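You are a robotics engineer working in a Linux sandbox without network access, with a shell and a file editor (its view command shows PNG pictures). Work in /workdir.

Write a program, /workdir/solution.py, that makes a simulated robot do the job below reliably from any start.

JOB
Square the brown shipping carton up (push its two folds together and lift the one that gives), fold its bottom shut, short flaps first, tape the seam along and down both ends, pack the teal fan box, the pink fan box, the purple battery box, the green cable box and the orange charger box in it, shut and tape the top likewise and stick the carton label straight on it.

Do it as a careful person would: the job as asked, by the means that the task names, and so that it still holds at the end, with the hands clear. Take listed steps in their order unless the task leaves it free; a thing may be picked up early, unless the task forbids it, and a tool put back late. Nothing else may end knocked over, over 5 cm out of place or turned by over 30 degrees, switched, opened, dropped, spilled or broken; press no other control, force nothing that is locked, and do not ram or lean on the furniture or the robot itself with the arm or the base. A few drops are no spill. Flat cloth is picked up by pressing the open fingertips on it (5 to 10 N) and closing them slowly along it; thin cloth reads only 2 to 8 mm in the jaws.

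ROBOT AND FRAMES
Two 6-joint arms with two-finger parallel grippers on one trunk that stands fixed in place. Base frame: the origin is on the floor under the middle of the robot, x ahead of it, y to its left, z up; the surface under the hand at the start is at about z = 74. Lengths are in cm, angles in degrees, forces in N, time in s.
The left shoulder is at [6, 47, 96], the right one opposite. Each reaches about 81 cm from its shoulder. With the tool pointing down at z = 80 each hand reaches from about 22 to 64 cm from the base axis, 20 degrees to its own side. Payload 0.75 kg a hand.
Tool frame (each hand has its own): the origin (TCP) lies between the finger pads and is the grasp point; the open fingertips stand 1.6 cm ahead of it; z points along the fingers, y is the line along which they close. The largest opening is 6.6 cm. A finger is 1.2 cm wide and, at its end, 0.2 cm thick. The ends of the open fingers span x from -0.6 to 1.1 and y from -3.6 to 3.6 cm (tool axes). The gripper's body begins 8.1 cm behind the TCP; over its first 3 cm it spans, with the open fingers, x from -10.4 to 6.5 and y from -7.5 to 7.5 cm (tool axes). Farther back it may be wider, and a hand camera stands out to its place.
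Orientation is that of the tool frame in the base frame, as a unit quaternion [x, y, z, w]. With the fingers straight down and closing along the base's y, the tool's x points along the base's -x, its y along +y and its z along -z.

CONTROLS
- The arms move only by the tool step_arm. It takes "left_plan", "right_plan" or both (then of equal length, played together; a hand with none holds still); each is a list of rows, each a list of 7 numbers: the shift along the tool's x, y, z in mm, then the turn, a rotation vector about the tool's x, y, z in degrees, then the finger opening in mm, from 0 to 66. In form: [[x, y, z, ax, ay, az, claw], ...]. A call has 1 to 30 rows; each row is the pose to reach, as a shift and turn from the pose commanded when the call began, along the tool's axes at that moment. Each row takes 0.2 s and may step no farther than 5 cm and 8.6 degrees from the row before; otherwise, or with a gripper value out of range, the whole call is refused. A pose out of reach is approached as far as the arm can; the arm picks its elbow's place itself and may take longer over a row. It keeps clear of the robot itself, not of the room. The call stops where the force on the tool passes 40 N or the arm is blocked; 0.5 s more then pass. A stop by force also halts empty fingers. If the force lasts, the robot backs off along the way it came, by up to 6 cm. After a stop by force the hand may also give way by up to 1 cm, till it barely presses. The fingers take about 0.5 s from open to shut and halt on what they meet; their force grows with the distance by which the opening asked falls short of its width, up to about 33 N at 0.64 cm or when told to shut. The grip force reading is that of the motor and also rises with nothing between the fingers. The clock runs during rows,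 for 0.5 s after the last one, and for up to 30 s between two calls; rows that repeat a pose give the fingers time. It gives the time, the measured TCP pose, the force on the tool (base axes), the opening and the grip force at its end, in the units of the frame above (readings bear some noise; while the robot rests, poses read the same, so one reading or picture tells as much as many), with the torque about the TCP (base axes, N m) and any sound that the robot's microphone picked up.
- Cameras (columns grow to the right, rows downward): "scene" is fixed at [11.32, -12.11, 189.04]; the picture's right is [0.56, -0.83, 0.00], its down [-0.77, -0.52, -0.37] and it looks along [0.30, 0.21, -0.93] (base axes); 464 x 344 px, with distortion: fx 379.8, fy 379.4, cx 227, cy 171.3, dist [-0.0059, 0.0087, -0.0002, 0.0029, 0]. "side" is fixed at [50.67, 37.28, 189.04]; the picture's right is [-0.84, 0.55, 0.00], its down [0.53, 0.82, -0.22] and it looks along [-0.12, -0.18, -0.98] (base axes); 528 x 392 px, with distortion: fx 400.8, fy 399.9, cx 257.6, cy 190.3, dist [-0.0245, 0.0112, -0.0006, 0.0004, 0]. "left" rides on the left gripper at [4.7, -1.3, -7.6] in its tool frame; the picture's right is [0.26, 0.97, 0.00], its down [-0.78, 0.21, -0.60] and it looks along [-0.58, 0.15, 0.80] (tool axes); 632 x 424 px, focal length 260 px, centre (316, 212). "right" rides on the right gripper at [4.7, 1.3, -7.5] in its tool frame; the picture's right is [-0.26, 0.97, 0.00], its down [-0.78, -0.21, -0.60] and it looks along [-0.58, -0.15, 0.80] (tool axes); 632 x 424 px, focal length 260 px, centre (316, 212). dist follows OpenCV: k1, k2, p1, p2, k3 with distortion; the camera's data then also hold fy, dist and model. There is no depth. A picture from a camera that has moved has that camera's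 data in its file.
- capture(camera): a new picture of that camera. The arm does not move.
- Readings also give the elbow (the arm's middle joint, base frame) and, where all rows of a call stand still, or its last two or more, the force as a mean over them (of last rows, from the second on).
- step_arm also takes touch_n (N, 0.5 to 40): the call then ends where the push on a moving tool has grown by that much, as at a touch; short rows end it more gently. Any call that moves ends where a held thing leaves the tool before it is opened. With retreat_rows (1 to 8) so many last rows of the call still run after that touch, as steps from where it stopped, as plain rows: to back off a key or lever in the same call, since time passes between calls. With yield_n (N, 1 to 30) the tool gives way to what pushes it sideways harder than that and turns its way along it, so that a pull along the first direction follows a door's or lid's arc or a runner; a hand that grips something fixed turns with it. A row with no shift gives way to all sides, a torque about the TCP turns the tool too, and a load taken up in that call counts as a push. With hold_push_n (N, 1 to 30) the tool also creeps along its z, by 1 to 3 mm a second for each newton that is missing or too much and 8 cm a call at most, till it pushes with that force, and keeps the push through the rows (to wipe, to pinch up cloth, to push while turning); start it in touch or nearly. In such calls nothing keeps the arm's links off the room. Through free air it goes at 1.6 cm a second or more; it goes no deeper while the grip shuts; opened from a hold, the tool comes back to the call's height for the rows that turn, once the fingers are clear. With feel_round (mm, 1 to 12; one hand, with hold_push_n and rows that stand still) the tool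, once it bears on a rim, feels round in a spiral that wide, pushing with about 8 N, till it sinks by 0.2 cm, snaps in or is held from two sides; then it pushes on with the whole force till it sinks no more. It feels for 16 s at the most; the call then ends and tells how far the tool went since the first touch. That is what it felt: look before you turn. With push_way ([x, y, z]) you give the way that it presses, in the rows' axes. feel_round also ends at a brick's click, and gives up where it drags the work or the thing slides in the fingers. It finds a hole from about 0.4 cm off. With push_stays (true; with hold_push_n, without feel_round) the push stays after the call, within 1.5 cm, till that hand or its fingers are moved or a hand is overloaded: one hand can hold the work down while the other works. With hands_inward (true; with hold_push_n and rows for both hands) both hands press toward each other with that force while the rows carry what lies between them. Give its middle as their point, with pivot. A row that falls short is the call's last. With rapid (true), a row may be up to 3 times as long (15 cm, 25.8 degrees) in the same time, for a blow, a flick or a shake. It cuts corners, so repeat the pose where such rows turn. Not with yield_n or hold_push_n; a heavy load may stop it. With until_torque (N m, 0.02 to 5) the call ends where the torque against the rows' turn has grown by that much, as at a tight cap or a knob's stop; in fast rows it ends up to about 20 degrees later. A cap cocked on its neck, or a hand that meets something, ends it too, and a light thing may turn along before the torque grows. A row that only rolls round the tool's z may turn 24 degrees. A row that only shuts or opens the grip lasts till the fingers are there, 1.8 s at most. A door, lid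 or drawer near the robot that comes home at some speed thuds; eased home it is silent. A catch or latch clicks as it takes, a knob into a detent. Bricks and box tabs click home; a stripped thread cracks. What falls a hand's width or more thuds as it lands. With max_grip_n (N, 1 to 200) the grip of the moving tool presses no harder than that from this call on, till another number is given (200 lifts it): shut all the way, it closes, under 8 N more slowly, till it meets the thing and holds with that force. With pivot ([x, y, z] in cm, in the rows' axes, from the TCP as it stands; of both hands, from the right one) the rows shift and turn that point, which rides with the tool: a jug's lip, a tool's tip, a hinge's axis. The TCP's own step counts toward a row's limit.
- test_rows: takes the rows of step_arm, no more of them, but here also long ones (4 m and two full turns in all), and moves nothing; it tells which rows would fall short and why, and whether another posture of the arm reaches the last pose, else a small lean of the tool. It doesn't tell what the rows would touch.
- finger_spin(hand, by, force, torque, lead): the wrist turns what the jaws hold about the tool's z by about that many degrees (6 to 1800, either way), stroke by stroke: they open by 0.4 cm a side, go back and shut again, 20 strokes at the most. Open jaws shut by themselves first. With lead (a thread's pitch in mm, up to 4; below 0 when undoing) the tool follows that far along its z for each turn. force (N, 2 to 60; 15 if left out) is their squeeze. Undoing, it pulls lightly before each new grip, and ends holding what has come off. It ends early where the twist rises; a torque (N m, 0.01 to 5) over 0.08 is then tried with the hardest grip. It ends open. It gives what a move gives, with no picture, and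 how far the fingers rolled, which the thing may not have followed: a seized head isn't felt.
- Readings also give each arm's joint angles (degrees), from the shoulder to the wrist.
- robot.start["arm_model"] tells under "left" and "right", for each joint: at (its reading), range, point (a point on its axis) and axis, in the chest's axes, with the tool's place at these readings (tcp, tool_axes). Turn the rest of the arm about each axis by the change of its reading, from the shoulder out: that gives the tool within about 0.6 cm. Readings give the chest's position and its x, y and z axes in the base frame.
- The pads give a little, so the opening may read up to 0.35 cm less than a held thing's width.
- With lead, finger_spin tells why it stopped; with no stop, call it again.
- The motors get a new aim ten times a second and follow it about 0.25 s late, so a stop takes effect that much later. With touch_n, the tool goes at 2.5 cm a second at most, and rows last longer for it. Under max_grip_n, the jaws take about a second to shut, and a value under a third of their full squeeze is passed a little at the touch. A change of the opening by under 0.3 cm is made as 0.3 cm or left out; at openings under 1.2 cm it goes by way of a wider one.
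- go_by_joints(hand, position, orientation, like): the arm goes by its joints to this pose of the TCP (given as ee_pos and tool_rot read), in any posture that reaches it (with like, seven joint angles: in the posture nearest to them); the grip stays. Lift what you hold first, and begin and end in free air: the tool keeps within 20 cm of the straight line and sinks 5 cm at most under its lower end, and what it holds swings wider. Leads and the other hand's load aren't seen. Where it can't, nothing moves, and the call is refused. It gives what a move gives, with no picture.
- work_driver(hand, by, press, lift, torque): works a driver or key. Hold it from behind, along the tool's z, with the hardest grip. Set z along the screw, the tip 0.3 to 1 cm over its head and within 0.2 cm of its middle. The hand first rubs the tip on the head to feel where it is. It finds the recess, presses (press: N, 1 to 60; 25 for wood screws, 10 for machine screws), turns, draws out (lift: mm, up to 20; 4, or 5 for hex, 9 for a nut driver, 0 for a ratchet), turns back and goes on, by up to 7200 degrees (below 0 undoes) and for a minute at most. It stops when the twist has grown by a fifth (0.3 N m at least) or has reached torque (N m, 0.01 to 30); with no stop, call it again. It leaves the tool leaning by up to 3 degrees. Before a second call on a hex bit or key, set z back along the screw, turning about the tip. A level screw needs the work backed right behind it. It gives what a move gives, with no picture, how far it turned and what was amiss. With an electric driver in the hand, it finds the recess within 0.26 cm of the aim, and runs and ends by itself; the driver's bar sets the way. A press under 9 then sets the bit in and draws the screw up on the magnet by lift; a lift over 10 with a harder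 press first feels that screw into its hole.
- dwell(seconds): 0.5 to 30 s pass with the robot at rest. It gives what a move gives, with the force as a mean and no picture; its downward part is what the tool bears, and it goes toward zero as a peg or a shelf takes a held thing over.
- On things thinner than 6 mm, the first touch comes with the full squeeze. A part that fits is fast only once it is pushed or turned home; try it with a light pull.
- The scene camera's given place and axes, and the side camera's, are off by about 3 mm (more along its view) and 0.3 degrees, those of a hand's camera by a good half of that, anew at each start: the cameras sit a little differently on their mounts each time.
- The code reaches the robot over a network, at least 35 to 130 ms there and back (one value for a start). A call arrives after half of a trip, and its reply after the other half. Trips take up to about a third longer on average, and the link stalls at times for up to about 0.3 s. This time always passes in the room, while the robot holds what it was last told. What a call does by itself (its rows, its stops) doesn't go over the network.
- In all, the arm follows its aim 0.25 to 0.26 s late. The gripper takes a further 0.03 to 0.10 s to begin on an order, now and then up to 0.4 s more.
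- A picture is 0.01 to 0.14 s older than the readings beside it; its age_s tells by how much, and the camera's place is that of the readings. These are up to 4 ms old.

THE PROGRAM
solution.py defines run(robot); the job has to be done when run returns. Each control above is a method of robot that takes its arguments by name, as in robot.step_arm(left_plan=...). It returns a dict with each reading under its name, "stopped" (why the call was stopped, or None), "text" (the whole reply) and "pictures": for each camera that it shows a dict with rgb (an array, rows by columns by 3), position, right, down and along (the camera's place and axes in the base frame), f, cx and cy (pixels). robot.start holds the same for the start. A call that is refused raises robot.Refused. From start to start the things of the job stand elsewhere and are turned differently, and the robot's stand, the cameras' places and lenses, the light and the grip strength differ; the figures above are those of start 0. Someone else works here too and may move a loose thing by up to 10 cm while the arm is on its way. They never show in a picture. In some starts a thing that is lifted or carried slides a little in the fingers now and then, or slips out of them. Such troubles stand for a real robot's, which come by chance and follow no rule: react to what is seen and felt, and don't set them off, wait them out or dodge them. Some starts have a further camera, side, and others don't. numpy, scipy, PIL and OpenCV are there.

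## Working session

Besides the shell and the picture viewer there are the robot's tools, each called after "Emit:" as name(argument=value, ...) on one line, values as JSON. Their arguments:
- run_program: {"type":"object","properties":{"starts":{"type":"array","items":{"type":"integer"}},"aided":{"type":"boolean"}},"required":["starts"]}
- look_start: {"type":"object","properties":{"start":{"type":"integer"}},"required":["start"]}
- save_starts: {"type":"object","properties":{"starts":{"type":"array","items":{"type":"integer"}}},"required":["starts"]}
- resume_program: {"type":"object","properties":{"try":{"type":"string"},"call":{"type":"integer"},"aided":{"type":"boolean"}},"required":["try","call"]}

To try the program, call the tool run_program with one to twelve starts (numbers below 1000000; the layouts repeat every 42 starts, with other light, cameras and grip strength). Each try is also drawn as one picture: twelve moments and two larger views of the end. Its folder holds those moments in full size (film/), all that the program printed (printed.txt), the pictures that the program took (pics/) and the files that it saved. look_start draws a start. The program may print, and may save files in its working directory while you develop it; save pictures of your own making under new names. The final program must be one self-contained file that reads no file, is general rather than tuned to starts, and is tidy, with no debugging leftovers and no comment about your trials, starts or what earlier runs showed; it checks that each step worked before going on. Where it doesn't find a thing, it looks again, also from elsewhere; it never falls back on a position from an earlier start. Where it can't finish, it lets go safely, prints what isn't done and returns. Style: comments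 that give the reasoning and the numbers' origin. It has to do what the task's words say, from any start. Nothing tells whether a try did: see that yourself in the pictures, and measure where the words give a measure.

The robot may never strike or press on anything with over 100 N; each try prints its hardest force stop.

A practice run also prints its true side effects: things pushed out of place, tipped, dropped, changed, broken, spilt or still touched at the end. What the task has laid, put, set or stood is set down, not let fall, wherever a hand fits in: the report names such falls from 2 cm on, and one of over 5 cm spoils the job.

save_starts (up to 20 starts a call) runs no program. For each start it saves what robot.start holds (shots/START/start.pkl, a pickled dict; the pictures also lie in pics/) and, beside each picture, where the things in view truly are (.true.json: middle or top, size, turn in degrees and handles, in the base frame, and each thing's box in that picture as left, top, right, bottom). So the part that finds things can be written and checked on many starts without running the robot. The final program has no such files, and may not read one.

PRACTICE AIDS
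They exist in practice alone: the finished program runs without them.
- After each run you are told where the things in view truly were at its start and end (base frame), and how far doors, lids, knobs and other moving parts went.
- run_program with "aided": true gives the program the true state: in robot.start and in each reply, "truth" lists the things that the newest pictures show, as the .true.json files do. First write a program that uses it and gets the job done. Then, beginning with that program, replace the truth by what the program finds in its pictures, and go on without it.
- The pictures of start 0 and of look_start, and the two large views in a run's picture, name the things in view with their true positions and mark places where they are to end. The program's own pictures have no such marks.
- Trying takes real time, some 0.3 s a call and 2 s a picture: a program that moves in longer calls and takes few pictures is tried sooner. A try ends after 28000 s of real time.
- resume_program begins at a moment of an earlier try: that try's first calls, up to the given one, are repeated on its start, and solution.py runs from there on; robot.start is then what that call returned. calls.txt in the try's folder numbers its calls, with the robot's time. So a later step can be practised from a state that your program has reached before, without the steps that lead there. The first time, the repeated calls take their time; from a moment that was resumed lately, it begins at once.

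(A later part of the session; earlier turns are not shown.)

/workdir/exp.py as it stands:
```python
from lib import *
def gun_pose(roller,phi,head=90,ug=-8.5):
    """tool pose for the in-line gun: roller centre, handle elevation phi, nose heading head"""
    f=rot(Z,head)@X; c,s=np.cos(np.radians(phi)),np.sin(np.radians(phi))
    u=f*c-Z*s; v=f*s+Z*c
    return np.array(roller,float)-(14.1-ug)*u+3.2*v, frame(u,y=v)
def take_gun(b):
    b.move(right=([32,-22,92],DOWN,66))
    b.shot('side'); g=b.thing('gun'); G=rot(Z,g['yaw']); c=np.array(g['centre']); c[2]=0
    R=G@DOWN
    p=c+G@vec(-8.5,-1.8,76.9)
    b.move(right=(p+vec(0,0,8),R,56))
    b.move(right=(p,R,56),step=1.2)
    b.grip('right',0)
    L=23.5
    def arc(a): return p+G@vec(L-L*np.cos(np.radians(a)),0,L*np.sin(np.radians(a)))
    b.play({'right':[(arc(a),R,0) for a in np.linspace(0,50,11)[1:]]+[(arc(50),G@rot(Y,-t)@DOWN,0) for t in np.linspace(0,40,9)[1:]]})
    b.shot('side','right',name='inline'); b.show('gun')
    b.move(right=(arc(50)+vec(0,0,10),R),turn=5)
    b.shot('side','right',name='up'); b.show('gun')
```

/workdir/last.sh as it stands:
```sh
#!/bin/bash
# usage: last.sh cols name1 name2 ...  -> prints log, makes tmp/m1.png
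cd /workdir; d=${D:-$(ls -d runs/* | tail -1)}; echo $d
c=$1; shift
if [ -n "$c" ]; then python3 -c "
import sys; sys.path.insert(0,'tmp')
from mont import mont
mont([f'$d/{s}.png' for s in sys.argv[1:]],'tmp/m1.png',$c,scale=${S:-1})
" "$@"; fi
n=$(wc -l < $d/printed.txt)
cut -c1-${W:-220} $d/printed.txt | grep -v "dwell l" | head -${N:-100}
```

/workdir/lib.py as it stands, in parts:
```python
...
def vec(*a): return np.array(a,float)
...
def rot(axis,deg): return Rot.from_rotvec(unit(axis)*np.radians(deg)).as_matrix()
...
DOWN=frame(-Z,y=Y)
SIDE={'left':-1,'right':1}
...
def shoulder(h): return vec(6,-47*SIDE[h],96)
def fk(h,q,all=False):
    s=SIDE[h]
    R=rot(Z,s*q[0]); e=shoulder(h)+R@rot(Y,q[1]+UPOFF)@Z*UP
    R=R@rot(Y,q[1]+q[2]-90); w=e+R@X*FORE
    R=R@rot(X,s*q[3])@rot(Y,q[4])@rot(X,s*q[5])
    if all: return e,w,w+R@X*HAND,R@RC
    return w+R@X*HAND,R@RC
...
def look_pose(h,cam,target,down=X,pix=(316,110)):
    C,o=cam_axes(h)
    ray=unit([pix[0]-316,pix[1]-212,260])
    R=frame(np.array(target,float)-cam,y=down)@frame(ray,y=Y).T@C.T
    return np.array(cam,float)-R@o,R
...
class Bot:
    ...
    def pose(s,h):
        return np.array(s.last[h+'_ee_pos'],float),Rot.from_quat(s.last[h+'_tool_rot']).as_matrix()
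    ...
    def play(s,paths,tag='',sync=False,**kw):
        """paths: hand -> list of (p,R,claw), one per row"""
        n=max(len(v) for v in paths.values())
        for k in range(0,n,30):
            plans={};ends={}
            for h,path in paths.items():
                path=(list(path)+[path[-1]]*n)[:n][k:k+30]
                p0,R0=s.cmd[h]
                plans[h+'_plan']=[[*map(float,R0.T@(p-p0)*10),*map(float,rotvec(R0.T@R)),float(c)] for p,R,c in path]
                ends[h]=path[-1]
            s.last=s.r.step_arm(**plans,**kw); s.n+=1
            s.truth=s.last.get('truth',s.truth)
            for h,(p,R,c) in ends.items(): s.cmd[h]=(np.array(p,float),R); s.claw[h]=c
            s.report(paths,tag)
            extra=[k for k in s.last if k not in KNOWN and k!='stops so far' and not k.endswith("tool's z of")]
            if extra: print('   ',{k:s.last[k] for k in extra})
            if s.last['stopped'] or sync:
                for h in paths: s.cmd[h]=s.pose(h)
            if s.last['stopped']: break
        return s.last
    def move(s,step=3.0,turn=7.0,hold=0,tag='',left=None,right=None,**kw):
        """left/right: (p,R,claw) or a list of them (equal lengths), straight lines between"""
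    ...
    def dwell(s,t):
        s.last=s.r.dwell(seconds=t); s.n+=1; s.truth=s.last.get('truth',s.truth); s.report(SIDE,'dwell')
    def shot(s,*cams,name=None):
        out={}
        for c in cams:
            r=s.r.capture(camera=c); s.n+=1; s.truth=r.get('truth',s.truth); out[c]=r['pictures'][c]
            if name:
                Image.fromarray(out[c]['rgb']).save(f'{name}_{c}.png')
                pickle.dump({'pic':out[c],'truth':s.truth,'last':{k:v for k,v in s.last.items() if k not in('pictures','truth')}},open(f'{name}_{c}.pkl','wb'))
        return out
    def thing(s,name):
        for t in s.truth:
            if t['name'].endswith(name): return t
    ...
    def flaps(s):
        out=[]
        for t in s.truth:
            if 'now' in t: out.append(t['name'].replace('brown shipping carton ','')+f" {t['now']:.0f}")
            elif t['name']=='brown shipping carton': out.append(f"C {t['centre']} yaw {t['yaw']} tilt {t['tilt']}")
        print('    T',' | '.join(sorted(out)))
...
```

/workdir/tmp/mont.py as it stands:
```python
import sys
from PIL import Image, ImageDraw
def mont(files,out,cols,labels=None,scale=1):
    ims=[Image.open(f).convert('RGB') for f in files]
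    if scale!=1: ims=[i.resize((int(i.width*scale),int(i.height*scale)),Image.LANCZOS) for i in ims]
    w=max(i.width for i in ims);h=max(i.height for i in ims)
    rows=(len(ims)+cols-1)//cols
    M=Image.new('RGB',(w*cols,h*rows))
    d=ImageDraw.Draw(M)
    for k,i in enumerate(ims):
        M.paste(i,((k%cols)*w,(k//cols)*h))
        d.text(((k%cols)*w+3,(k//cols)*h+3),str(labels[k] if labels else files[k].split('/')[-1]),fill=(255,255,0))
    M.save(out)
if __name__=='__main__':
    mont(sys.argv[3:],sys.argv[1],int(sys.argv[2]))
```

View /workdir/tmp/m1.png

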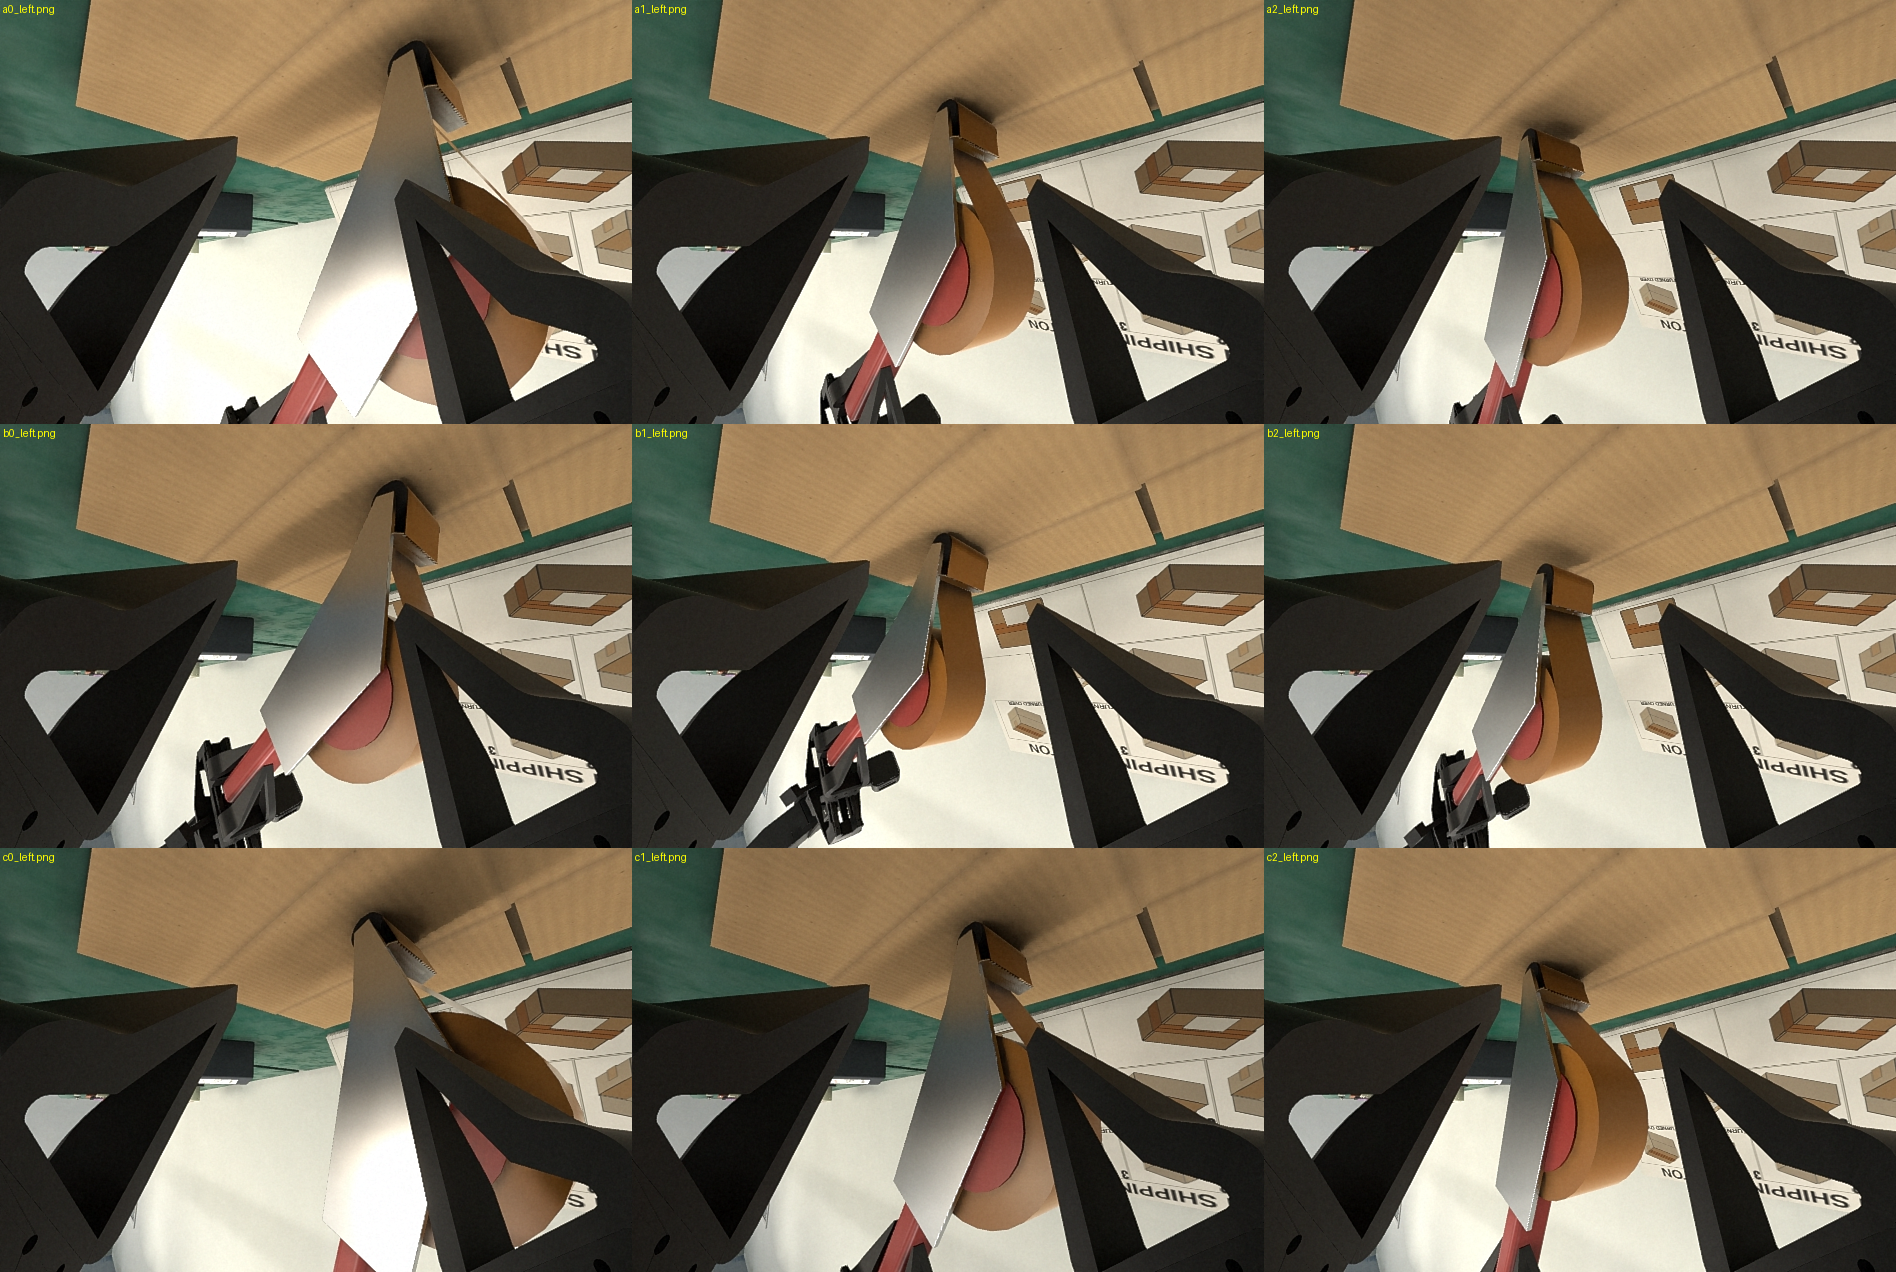

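```bash
cd /workdir; python3 - <<'E'
s=open('lib.py').read()
s=s.replace("""            if s.last['stopped'] or sync:
                for h in paths: s.cmd[h]=s.pose(h)
""","""            for h in paths:
                if s.last['stopped'] or sync or any(k.startswith(h+' hand out of reach') for k in s.last): s.cmd[h]=s.pose(h)
""")
open('lib.py','w').write(s)
E
cat > solution.py <<'E'
import sys
sys.path.insert(0,'/workdir')
from exp import *
def run(robot):
    b=Bot(robot)
    # look at the right hand with the left camera
    pl,Rl=look_pose('left',vec(35,28,97),vec(35,-2,97),down=Z)
    b.move(right=([35,-4,92],DOWN,66),left=(pl,Rl,66)); b.shot('left',name='hand0')
    b.move(right=([35,-4,92],rot(Z,90)@DOWN,66)); b.shot('left',name='hand1')
    b.move(right=([35,-4,92],rot(Z,90)@DOWN,0),hold=3); b.shot('left',name='hand2')
    b.move(right=([35,-14,92],DOWN,66),left=([38,33,95],DOWN,66))
    c=b.thing('shipping carton') or {'centre':[40.9,17.8,74.2],'yaw':-93}
    C=rot(Z,c['yaw']+90); o=vec(*c['centre'][:2],74)
    def P(x,y,z): return o+C@vec(x,y,z)
    def hand(h,y,z,tilt):
        s=SIDE[h]
        R=C@rot(X,s*tilt)@rot(Z,s*90)@DOWN
        return P(0,y,z)-1.6*R[:,2],R,60
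    b.move(right=hand('right',-32,10,0),left=hand('left',14.3,10,0))
    b.move(right=hand('right',-32,0,0),left=hand('left',14.3,0,0),step=1.5)
    b.shot('side','left','right',name='a'); b.flaps()
    b.move(right=hand('right',-30.5,0,0),left=hand('left',12.5,0,0),step=0.4)
    b.shot('side',name='b'); b.flaps()
    b.move(right=hand('right',-29.5,0,0),left=hand('left',11.5,0,0),step=0.4)
    b.shot('side',name='c'); b.flaps()
    for th in (10,20,35,50,70,90):
        a=np.radians(th)
        b.move(right=hand('right',-12.5-18*np.cos(a)+1.2,18*np.sin(a),th*0.6),left=hand('left',11.5,0,max(0,th-20)*0.55),step=0.7,turn=4)
        b.shot('side',name=f't{th}'); b.flaps()
    b.shot('scene','left','right',name='sq')
    p,R=b.cmd['right']
    b.move(right=(p-8*Y,R),step=0.7)
    b.shot('side',name='rel'); b.flaps()
    b.dwell(3); b.flaps()
E
```

```text
(no output)
```

Emit:
run_program(starts=[0], aided=true)

```text
start 0: the program ran to its end; ended at 44 s after 34 calls; force stops 1, the hardest at 40 N; side effects: set fan is still touched; picture: runs/011_start0/film.png
truly, at the start (base frame, cm): brown shipping carton middle [40.9, 17.8, 74.2], turned -93.0 degrees; teal fan box middle [38.7, 37.8, 77.3], turned -7.0 degrees; brown shipping carton inside top [36.4, 18.0, 83.3], turned -93.0 degrees; pink fan box middle [48.0, 48.9, 77.3], turned 175.0 degrees; purple battery box middle [23.4, 54.9, 75.2], turned -101.0 degrees; green cable box middle [45.5, 59.1, 75.2], turned 5.0 degrees; orange charger box middle [31.3, 58.6, 75.7], turned -82.0 degrees; carton label middle [45.5, -39.3, 81.5], turned -68.0 degrees; brown shipping carton back bottom flap middle [30.4, 0.3, 75.2], turned to 0.0 degrees (shut 90.0, open 0.0); brown shipping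 carton back wall middle [40.0, -0.2, 75.2], turned to 178.0 degrees (shut 90.0, open 0.0); brown shipping carton front bottom flap middle [31.3, 18.2, 74.2], turned to 0.0 degrees (shut 90.0, open 0.0); brown shipping carton left bottom flap middle [31.8, 21.7, 74.9], turned to 0.0 degrees (shut 90.0, open 0.0); brown shipping carton back top flap middle [49.6, -0.7, 75.2], turned to 0.0 degrees (shut 90.0, open 0.0); brown shipping carton left wall middle [41.1, 21.3, 74.9], turned to 2.0 degrees (shut 90.0, open 0.0); brown shipping carton front top flap middle [50.5, 17.3, 74.2], turned to 0.0 degrees (shut 90.0, open 0.0); red tape gun middle [39.1, -21.9, 76.9], turned 2.0 degrees
truly, at the end (base frame, cm): teal fan box middle [40.5, 41.8, 77.3], turned 3.0 degrees; brown shipping carton inside top [40.4, 21.4, 83.4], turned -89.0 degrees; pink fan box middle [48.0, 48.9, 77.3], turned 175.0 degrees; purple battery box middle [23.4, 54.9, 75.2], turned -101.0 degrees; green cable box middle [45.5, 59.1, 75.2], turned 5.0 degrees; orange charger box middle [31.3, 58.6, 75.7], turned -82.0 degrees; carton label middle [45.5, -39.3, 81.5], turned -68.0 degrees; brown shipping carton left wall middle [44.7, 25.0, 74.9], turned to 2.0 degrees (shut 90.0, open 0.0); brown shipping carton left bottom flap middle [35.5, 24.8, 74.9], turned to 0.3 degrees (shut 90.0, open 0.0); brown shipping carton left top flap middle [54.0, 25.2, 74.9], turned to 0.2 degrees (shut 90.0, open 0.0); brown shipping carton front bottom flap middle [35.2, 21.3, 74.2], turned to -0.1 degrees (shut 90.0, open 0.0); brown shipping carton front top flap middle [54.5, 21.7, 74.2], turned to 0.1 degrees (shut 90.0, open 0.0); brown shipping carton back wall middle [45.2, 3.5, 75.2], turned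 to 178.0 degrees (shut 90.0, open 0.0); brown shipping carton back bottom flap middle [35.6, 3.3, 75.2], turned to 0.5 degrees (shut 90.0, open 0.0); red tape gun middle [38.8, -24.7, 76.9], turned 1.0 degrees; brown shipping carton back top flap middle [54.9, 3.7, 75.2], turned to -0.8 degrees (shut 90.0, open 0.0)
truly, parts that move: brown shipping carton back bottom flap turns from 90 (shut) to 0 (open) degrees: 0 at the start, 0 to 0.5 on the way, 0.5 at the end; brown shipping carton back wall turns from 90 (shut) to 0 (open) degrees: 178 at the start, 175.5 to 178 on the way, 178 at the end; brown shipping carton front bottom flap turns from 90 (shut) to 0 (open) degrees: 0 at the start, -0.1 to 0.1 on the way, -0.1 at the end; brown shipping carton left bottom flap turns from 90 (shut) to 0 (open) degrees: 0 at the start, 0 to 0.3 on the way, 0.3 at the end; brown shipping carton back top flap turns from 90 (shut) to 0 (open) degrees: 0 at the start, -0.8 to 0 on the way, -0.8 at the end; brown shipping carton left wall turns from 90 (shut) to 0 (open) degrees: 2 at the start, 2 to 4.5 on the way, 2 at the end; brown shipping carton front top flap turns from 90 (shut) to 0 (open) degrees: 0 at the start, 0 to 0.1 on the way, 0.1 at the end; brown shipping carton left top flap turns from 90 (shut) to 0 (open) degrees: 0 at the start, 0 to 0.2 on the way, 0.2 at the end
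.  36. -94.] 
#23 t=30.7  r p [ 43.01 -10.75  87.64] err [ 3.35 -4.91 -1.53] [-3.5 -0.7 -1.1] F [ -2.1 -26.1   4.8] M [-0.34, 0.24, 0.94] op 5.99 0.0 q [ 37.  27.  92.  27.  46. -65.] 
    T back bottom flap 0 | back wall 178 | front bottom flap 0 | front top flap 0 | left bottom flap 0 | left top flap 0 | left wall 2 | right bottom flap -0 | right wall 2
#25 t=33.3  l p [44.11 34.38 76.43] err [2.57 4.36 1.01] [ 3.1 -1.1  8.5] F [-0.6  1.   8.1] M [0.73, 0.21, 0.05] op 6.01 0.1 q [   7.   30.  115.   42.   36. -113.] STOP
#25 t=33.3  r p [45.56 -7.3  91.94] err [ 5.63 -6.6  -0.16] [-3.1 -2.7 -4.3] F [0.  0.5 0.6] M [0.06, -0.07, -0.09] op 6.01 0.1 q [ 36.  27.  88.  40.  42. -73.] STOP
    {'stopped in row 9 (right hand)': 'the arm was blocked (hand on something outside); the commanded pose is now the measured one'}
    T back bottom flap 0 | back wall 176 | front bottom flap 0 | front top flap 0 | left bottom flap 0 | left top flap 0 | left wall 4 | right bottom flap -0 | right wall 4
#27 t=37.0  l p [44.32 33.51 77.73] err [2.77 3.23 2.48] [ 4.9 -1.5  7.9] F [-2.  -0.8  7.3] M [0.78, 0.21, 0.07] op 6.01 0.1 q [   4.   30.  116.   55.   42. -126.] STOP
#27 t=37.0  r p [41.97  0.56 92.41] err [ 1.73 -4.66 -0.53] [-5.9 -0.5 -1.4] F [3.8 2.5 0. ] M [0.05, 0.14, 0.06] op 6.01 0.0 q [ 43.  31.  84.  54.  38. -79.] STOP
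    {'stopped in row 15 (left hand)': 'the force on the tool passed its limit at 40 N (the readings are from after the stop); the commanded pose is now the measured one'}
    T back bottom flap 0 | back wall 178 | front bottom flap -0 | front top flap 0 | left bottom flap 0 | left top flap 0 | left wall 2 | right bottom flap -0 | right wall 2
#32 t=40.7  r p [42.   -7.42 91.8 ] err [ 0.03  0.02 -0.61] [-0.5  0.5 -0.2] F [ 4.7  3.6 -1.3] M [-0.06, -0.18, -0.04] op 6.01 0.1 q [ 36.  23.  99.  61.  40. -93.] 
    T back bottom flap 0 | back top flap -1 | back wall 178 | front bottom flap -0 | front top flap 0 | left bottom flap 0 | left top flap 0 | left wall 2
#34 t=44.4 dwell l p [44.36 33.51 77.76] err [0.04 0.   0.03] [0.1 0.2 0.1] F [-3.   0.4  4.4] M [0.35, 0.02, 0.22] op 6.01 0.0 q [   4.   30.  116.   54.   42. -126.] 
#34 t=44.4 dwell r p [41.97 -7.47 91.84] err [ 0.   -0.03 -0.57] [-0.4  0.4 -0.1] F [ 4.2  3.6 -2. ] M [-0.06, -0.1, -0.09] op 6.01 0.1 q [ 36.  23.  99.  61.  40. -93.] 
    T back bottom flap 0 | back top flap -1 | back wall 178 | front bottom flap -0 | front top flap 0 | left bottom flap 0 | left top flap 0 | left wall 2
```

```bash
cd /workdir; N=44 ./last.sh 3 hand{0,1,2}_left a_{left,right} t20_side t50_side t90_side rel_side
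```

```text
runs/011_start0
#1 t=4.3  l p [34.94 19.64 99.54] err [-0.12  0.21 -0.17] [0.4 0.4 0.3] F [-2.5  0.   0.1] M [0.12, 0.0, 0.09] op 6.6 0.1 q [  16.    4.  129.   89.   68. -146.] 
#1 t=4.3  r p [34.92 -4.02 91.14] err [-0.08 -0.02 -0.86] [-0.8  0.8 -0. ] F [ 4.9  7.9 -0.1] M [-0.09, 0.06, 0.01] op 6.6 0.1 q [56. 37. 64.  0. 81. 56.] 
#3 t=7.7  r p [34.9  -4.08 91.18] err [-0.1  -0.08 -0.82] [-0.5  0.6 -0.5] F [ 2.   2.1 -1.4] M [0.12, 0.0, 0.0] op 6.6 0.0 q [ 56.  36.  64.   0.  80. -34.] 
#5 t=9.7  r p [34.87 -4.07 91.21] err [-0.13 -0.07 -0.79] [-0.5  0.6 -0.1] F [ 4.1  6.  -0.7] M [-0.12, 0.0, 0.01] op 0.0 26.2 q [ 56.  36.  64.   0.  80. -34.] 
#7 t=14.1  l p [37.78 32.94 94.96] err [-0.22 -0.06 -0.04] [-0.1  0.  -0.3] F [-3.5  1.7  0.5] M [-0.07, -0.08, 0.02] op 6.6 0.1 q [ 24.   2. 110.   0.  69.  23.] 
#7 t=14.1  r p [ 34.85 -13.89  91.48] err [-0.15  0.11 -0.52] [-0.1  0.6  0.3] F [4.7 5.1 0.3] M [-0.08, 0.09, 0.0] op 6.6 0.1 q [49. 20. 90.  0. 70. 48.] 
#8 t=17.4  l p [41.37 32.13 85.65] err [-0.28  0.05  0.05] [0.3 0.4 0.1] F [-2.5  1.8  0.9] M [0.09, 0.13, -0.01] op 6.01 0.2 q [ 23.  16. 109.  -0.  55. -70.] 
#8 t=17.4  r p [ 38.86 -14.12  85.84] err [-0.37  0.04  0.24] [0.6 0.2 0. ] F [-3.9 -3.4 -0.4] M [0.04, -0.1, 0.06] op 6.01 0.1 q [ 45.  29.  88.   1.  63. -42.] 
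#9 t=19.4  l p [41.94 31.77 76.2 ] err [ 0.29 -0.31  0.6 ] [-0.2 -0.5 -0.8] F [-1.  -1.2  5.9] M [0.2, -0.11, -0.07] op 5.99 0.0 q [ 23.  29. 112.  -0.  39. -71.] 
#9 t=19.4  r p [ 38.8  -12.29  77.01] err [-0.43  1.87  1.41] [ 2.2 -1.1  2. ] F [-1.1 -0.3 -0.8] M [0.04, -0.08, -0.03] op 6.01 0.1 q [ 46.  39.  90.   1.  49. -43.] 
    T back top flap 0 | back wall 178 | front top flap 0 | left bottom flap 0 | left top flap 0 | left wall 2 | right bottom flap -0 | right wall 2
#13 t=21.6  l p [41.54 30.69 75.73] err [-0.01  0.41  0.13] [0.  0.2 0.2] F [-4.9  2.5  2.2] M [-0.04, -0.21, 0.02] op 5.99 0.1 q [ 25.  30. 111.  -0.  39. -68.] 
#13 t=21.6  r p [ 39.23 -12.72  75.89] err [-0.07 -0.06  0.29] [ 0.6  0.2 -0.2] F [-4.6 -4.5  3.3] M [0.12, -0.04, -0.01] op 6.01 0.1 q [ 46.  41.  88.   1.  51. -42.] 
    T back bottom flap 0 | back wall 178 | front bottom flap 0 | left bottom flap 0 | left top flap 0 | left wall 2 | right bottom flap -0 | right wall 2
#15 t=22.9  l p [41.82 30.66 75.75] err [0.32 1.38 0.15] [0.3 0.2 2.4] F [-4.7  8.6  4.9] M [-0.04, -0.22, 0.28] op 5.99 0.0 q [ 25.  30. 110.  -0.  40. -66.] 
#15 t=22.9  r p [ 39.51 -12.58  75.84] err [ 0.15 -0.92  0.24] [-0.3  0.7  0.2] F [ -9.  -13.3   6.6] M [0.08, 0.02, 0.09] op 6.04 1.4 q [ 46.  42.  86.   0.  53. -42.] 
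    T back wall 178 | front bottom flap 0 | front top flap 0 | left bottom flap 0 | left top flap 0 | left wall 2 | right bottom flap -0 | right wall 2
#17 t=24.6  l p [41.91 30.72 75.75] err [0.41 1.44 0.15] [0.4 0.2 2.4] F [-3.2  9.2  4.6] M [0.0, -0.2, 0.26] op 5.99 0.0 q [ 24.  30. 110.  -0.  40. -66.] 
#17 t=24.6  r p [ 39.61 -12.61  77.35] err [ 0.24 -1.26 -1.37] [-1.8  1.3  0.1] F [ 3.7 -1.6 -3.8] M [-0.14, 0.09, 0.19] op 6.01 0.4 q [ 44.  39.  88.   5.  50. -46.] 
    T back wall 178 | front bottom flap 0 | front top flap 0 | left bottom flap 0 | left top flap 0 | left wall 2 | right bottom flap -0 | right wall 2
#19 t=26.4  l p [41.98 30.9  75.74] err [0.48 1.62 0.14] [0.4 0.2 2.8] F [-1.9  9.3  2.7] M [-0.03, -0.19, 0.25] op 6.01 0.3 q [ 24.  31. 110.  -1.  40. -66.] 
#19 t=26.4  r p [ 39.95 -12.26  80.44] err [ 0.54 -1.55 -1.28] [-1.6  1.1  0.3] F [ 4.  -3.1 -1.6] M [-0.17, -0.04, 0.27] op 6.01 0.9 q [ 42.  34.  91.  11.  48. -52.] 
    T back wall 178 | front bottom flap 0 | front top flap 0 | left bottom flap 0 | left top flap 0 | left wall 2 | right bottom flap -0 | right wall 2
#21 t=28.5  l p [42.3  31.36 75.67] err [0.79 1.85 0.09] [0.6 0.6 3.8] F [ 1.5  8.2 12.1] M [0.29, 0.79, 0.13] op 5.99 0.0 q [ 20.  30. 112.  12.  37. -79.] 
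#21 t=28.5  r p [ 41.04 -11.51  84.44] err [ 1.53 -2.73 -1.38] [-2.5  0.1  0.4] F [  2.3 -12.8  -0.4] M [-0.16, -0.07, 0.54] op 6.01 0.4 q [ 40.  29.  92.  19.  47. -59.] 
    T back wall 178 | front bottom flap 0 | front top flap 0 | left bottom flap 0 | left top flap 0 | left wall 2 | right bottom flap -0 | right wall 2
#23 t=30.7  l p [42.3  31.8  75.72] err [0.77 2.06 0.19] [0.3 1.5 6.3] F [-0.6 11.2 13.5] M [0.2, 0.98, 0.33] op 5.99 0.1 q [ 15.  30. 114.  28.  36. -94.] 
#23 t=30.7  r p [ 43.01 -10.75  87.64] err [ 3.35 -4.91 -1.53] [-3.5 -0.7 -1.1] F [ -2.1 -26.1   4.8] M [-0.34, 0.24, 0.94] op 5.99 0.0 q [ 37.  27.  92.  27.  46. -65.] 
    T back bottom flap 0 | back wall 178 | front bottom flap 0 | front top flap 0 | left bottom flap 0 | left top flap 0 | left wall 2 | right bottom flap -0 | right wall 2
#25 t=33.3  l p [44.11 34.38 76.43] err [2.57 4.36 1.01] [ 3.1 -1.1  8.5] F [-0.6  1.   8.1] M [0.73, 0.21, 0.05] op 6.01 0.1 q [   7.   30.  115.   42.   36. -113.] STOP
#25 t=33.3  r p [45.56 -7.3  91.94] err [ 5.63 -6.6  -0.16] [-3.1 -2.7 -4.3] F [0.  0.5 0.6] M [0.06, -0.07, -0.09] op 6.01 0.1 q [ 36.  27.  88.  40.  42. -73.] STOP
    {'stopped in row 9 (right hand)': 'the arm was blocked (hand on something outside); the commanded pose is now the measured one'}
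    T back bottom flap 0 | back wall 176 | front bottom flap 0 | front top flap 0 | left bottom flap 0 | left top flap 0 | left wall 4 | right bottom flap -0 | right wall 4
#27 t=37.0  l p [44.32 33.51 77.73] err [2.77 3.23 2.48] [ 4.9 -1.5  7.9] F [-2.  -0.8  7.3] M [0.78, 0.21, 0.07] op 6.01 0.1 q [   4.   30.  116.   55.   42. -126.] STOP
#27 t=37.0  r p [41.97  0.56 92.41] err [ 1.73 -4.66 -0.53] [-5.9 -0.5 -1.4] F [3.8 2.5 0. ] M [0.05, 0.14, 0.06] op 6.01 0.0 q [ 43.  31.  84.  54.  38. -79.] STOP
    {'stopped in row 15 (left hand)': 'the force on the tool passed its limit at 40 N (the readings are from after the stop); the commanded pose is now the measured one'}
    T back bottom flap 0 | back wall 178 | front bottom flap -0 | front top flap 0 | left bottom flap 0 | left top flap 0 | left wall 2 | right bottom flap -0 | right wall 2
#32 t=40.7  r p [42.   -7.42 91.8 ] err [ 0.03  0.02 -0.61] [-0.5  0.5 -0.2] F [ 4.7  3.6 -1.3] M [-0.06, -0.18, -0.04] op 6.01 0.1 q [ 36.  23.  99.  61.  40. -93.] 
    T back bottom flap 0 | back top flap -1 | back wall 178 | front bottom flap -0 | front top flap 0 | left bottom flap 0 | left top flap 0 | left wall 2
#34 t=44.4 dwell r p [41.97 -7.47 91.84] err [ 0.   -0.03 -0.57] [-0.4  0.4 -0.1] F [ 4.2  3.6 -2. ] M [-0.06, -0.1, -0.09] op 6.01 0.1 q [ 36.  23.  99.  61.  40. -93.] 
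    T back bottom flap 0 | back top flap -1 | back wall 178 | front bottom flap -0 | front top flap 0 | left bottom flap 0 | left top flap 0 | left wall 2
```

View /workdir/tmp/m1.png

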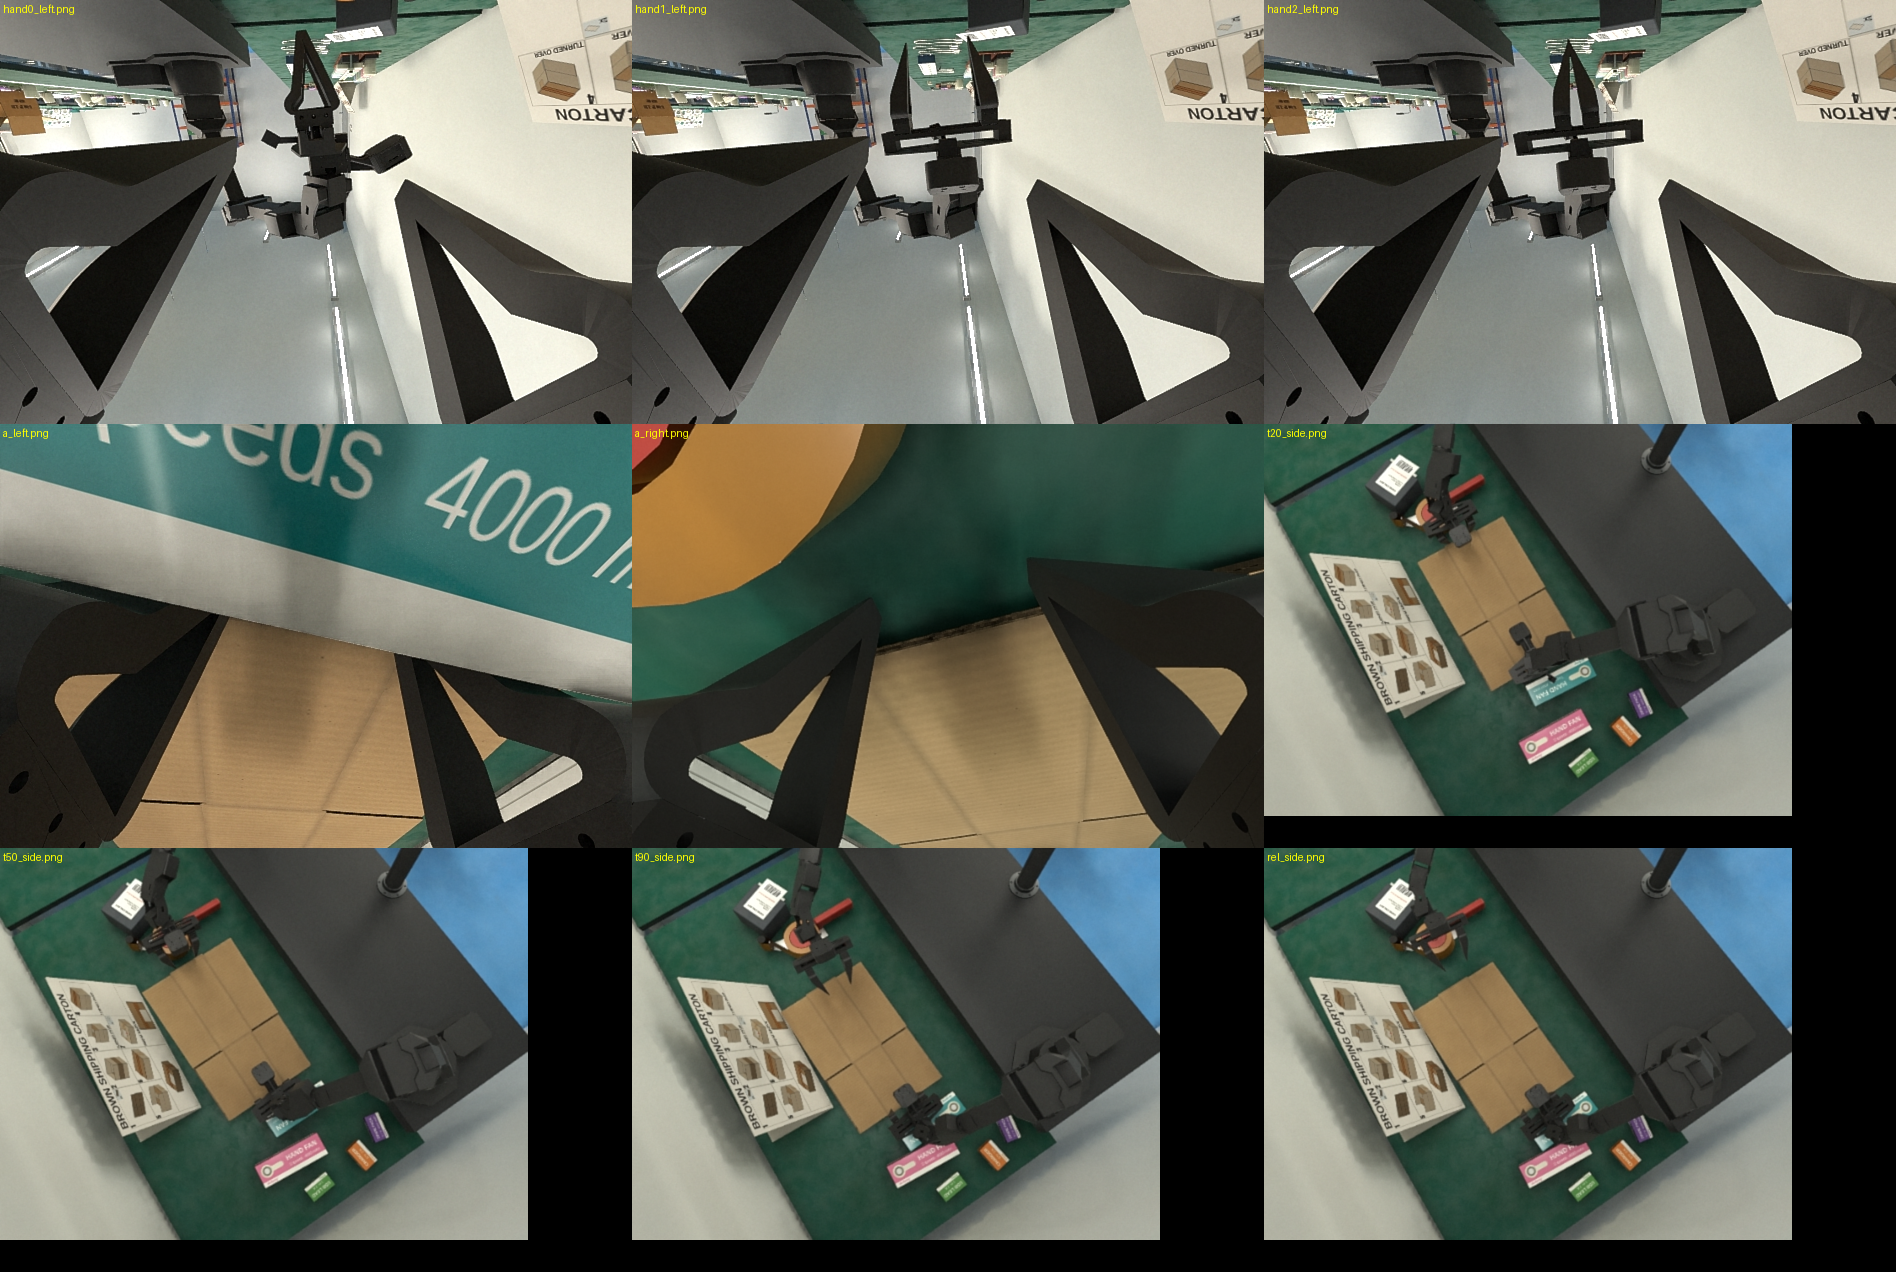

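```bash
cd /workdir; cat >> lib.py <<'E'
def jac(h,q):
    s=SIDE[h]; e,w,p,Rt=fk(h,q,True)
    R=rot(Z,s*q[0]); side=R@Y; Rf=R@rot(Y,q[1]+q[2]-90); Rw=Rf@rot(X,s*q[3])
    ax=[s*Z,side,side,s*(Rf@X),Rw@Y,s*Rt[:,2]]; pt=[shoulder(h),shoulder(h),e,w,w,w]
    return np.array([np.r_[np.cross(a,(p-o)/100),a] for a,o in zip(ax,pt)]).T
E
cat > tmp/stiff.py <<'E'
import sys,re,glob; sys.path.insert(0,'/workdir')
from lib import *
rows=[]
num=r'\[([^\]]*)\]'
for f in glob.glob('runs/*/printed.txt'):
    for l in open(f):
        m=re.search(r' ([lr]) p '+num+' err '+num+' '+num+' F '+num+' M '+num+r' op .* q '+num,l)
        if not m or 'STOP' in l or 'stopped' in l: continue
        h='left' if m[1]=='l' else 'right'
        p,e,w,F,M,q=[np.array(m[i].replace(',',' ').split(),float) for i in range(2,8)]
        if abs(q[4])<20 or np.abs(w).max()>10: continue
        J=jac(h,q); dq=np.linalg.solve(J,np.r_[e/100,np.radians(w)]); tau=J.T@np.r_[F,M]
        rows.append(np.r_[dq,tau])
A=np.array(rows); print(len(A))
for j in range(6):
    k=A[:,j]@A[:,6+j]/(A[:,j]@A[:,j]); print(j,'k',round(k,1),'resid',np.std(A[:,6+j]-k*A[:,j]).round(3),'dq rms deg',np.degrees(np.std(A[:,j])).round(2), 'median |tau|',np.median(np.abs(A[:,6+j])).round(2))
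E
python3 tmp/stiff.py
```

```text
127
0 k 32.0 resid 0.831 dq rms deg 1.27 median |tau| 0.2
1 k 9.1 resid 1.746 dq rms deg 3.28 median |tau| 0.87
2 k 34.8 resid 1.47 dq rms deg 1.08 median |tau| 1.05
3 k 1.4 resid 0.472 dq rms deg 2.3 median |tau| 0.1
4 k 4.5 resid 0.976 dq rms deg 0.65 median |tau| 0.52
5 k 0.2 resid 0.125 dq rms deg 2.88 median |tau| 0.02
```

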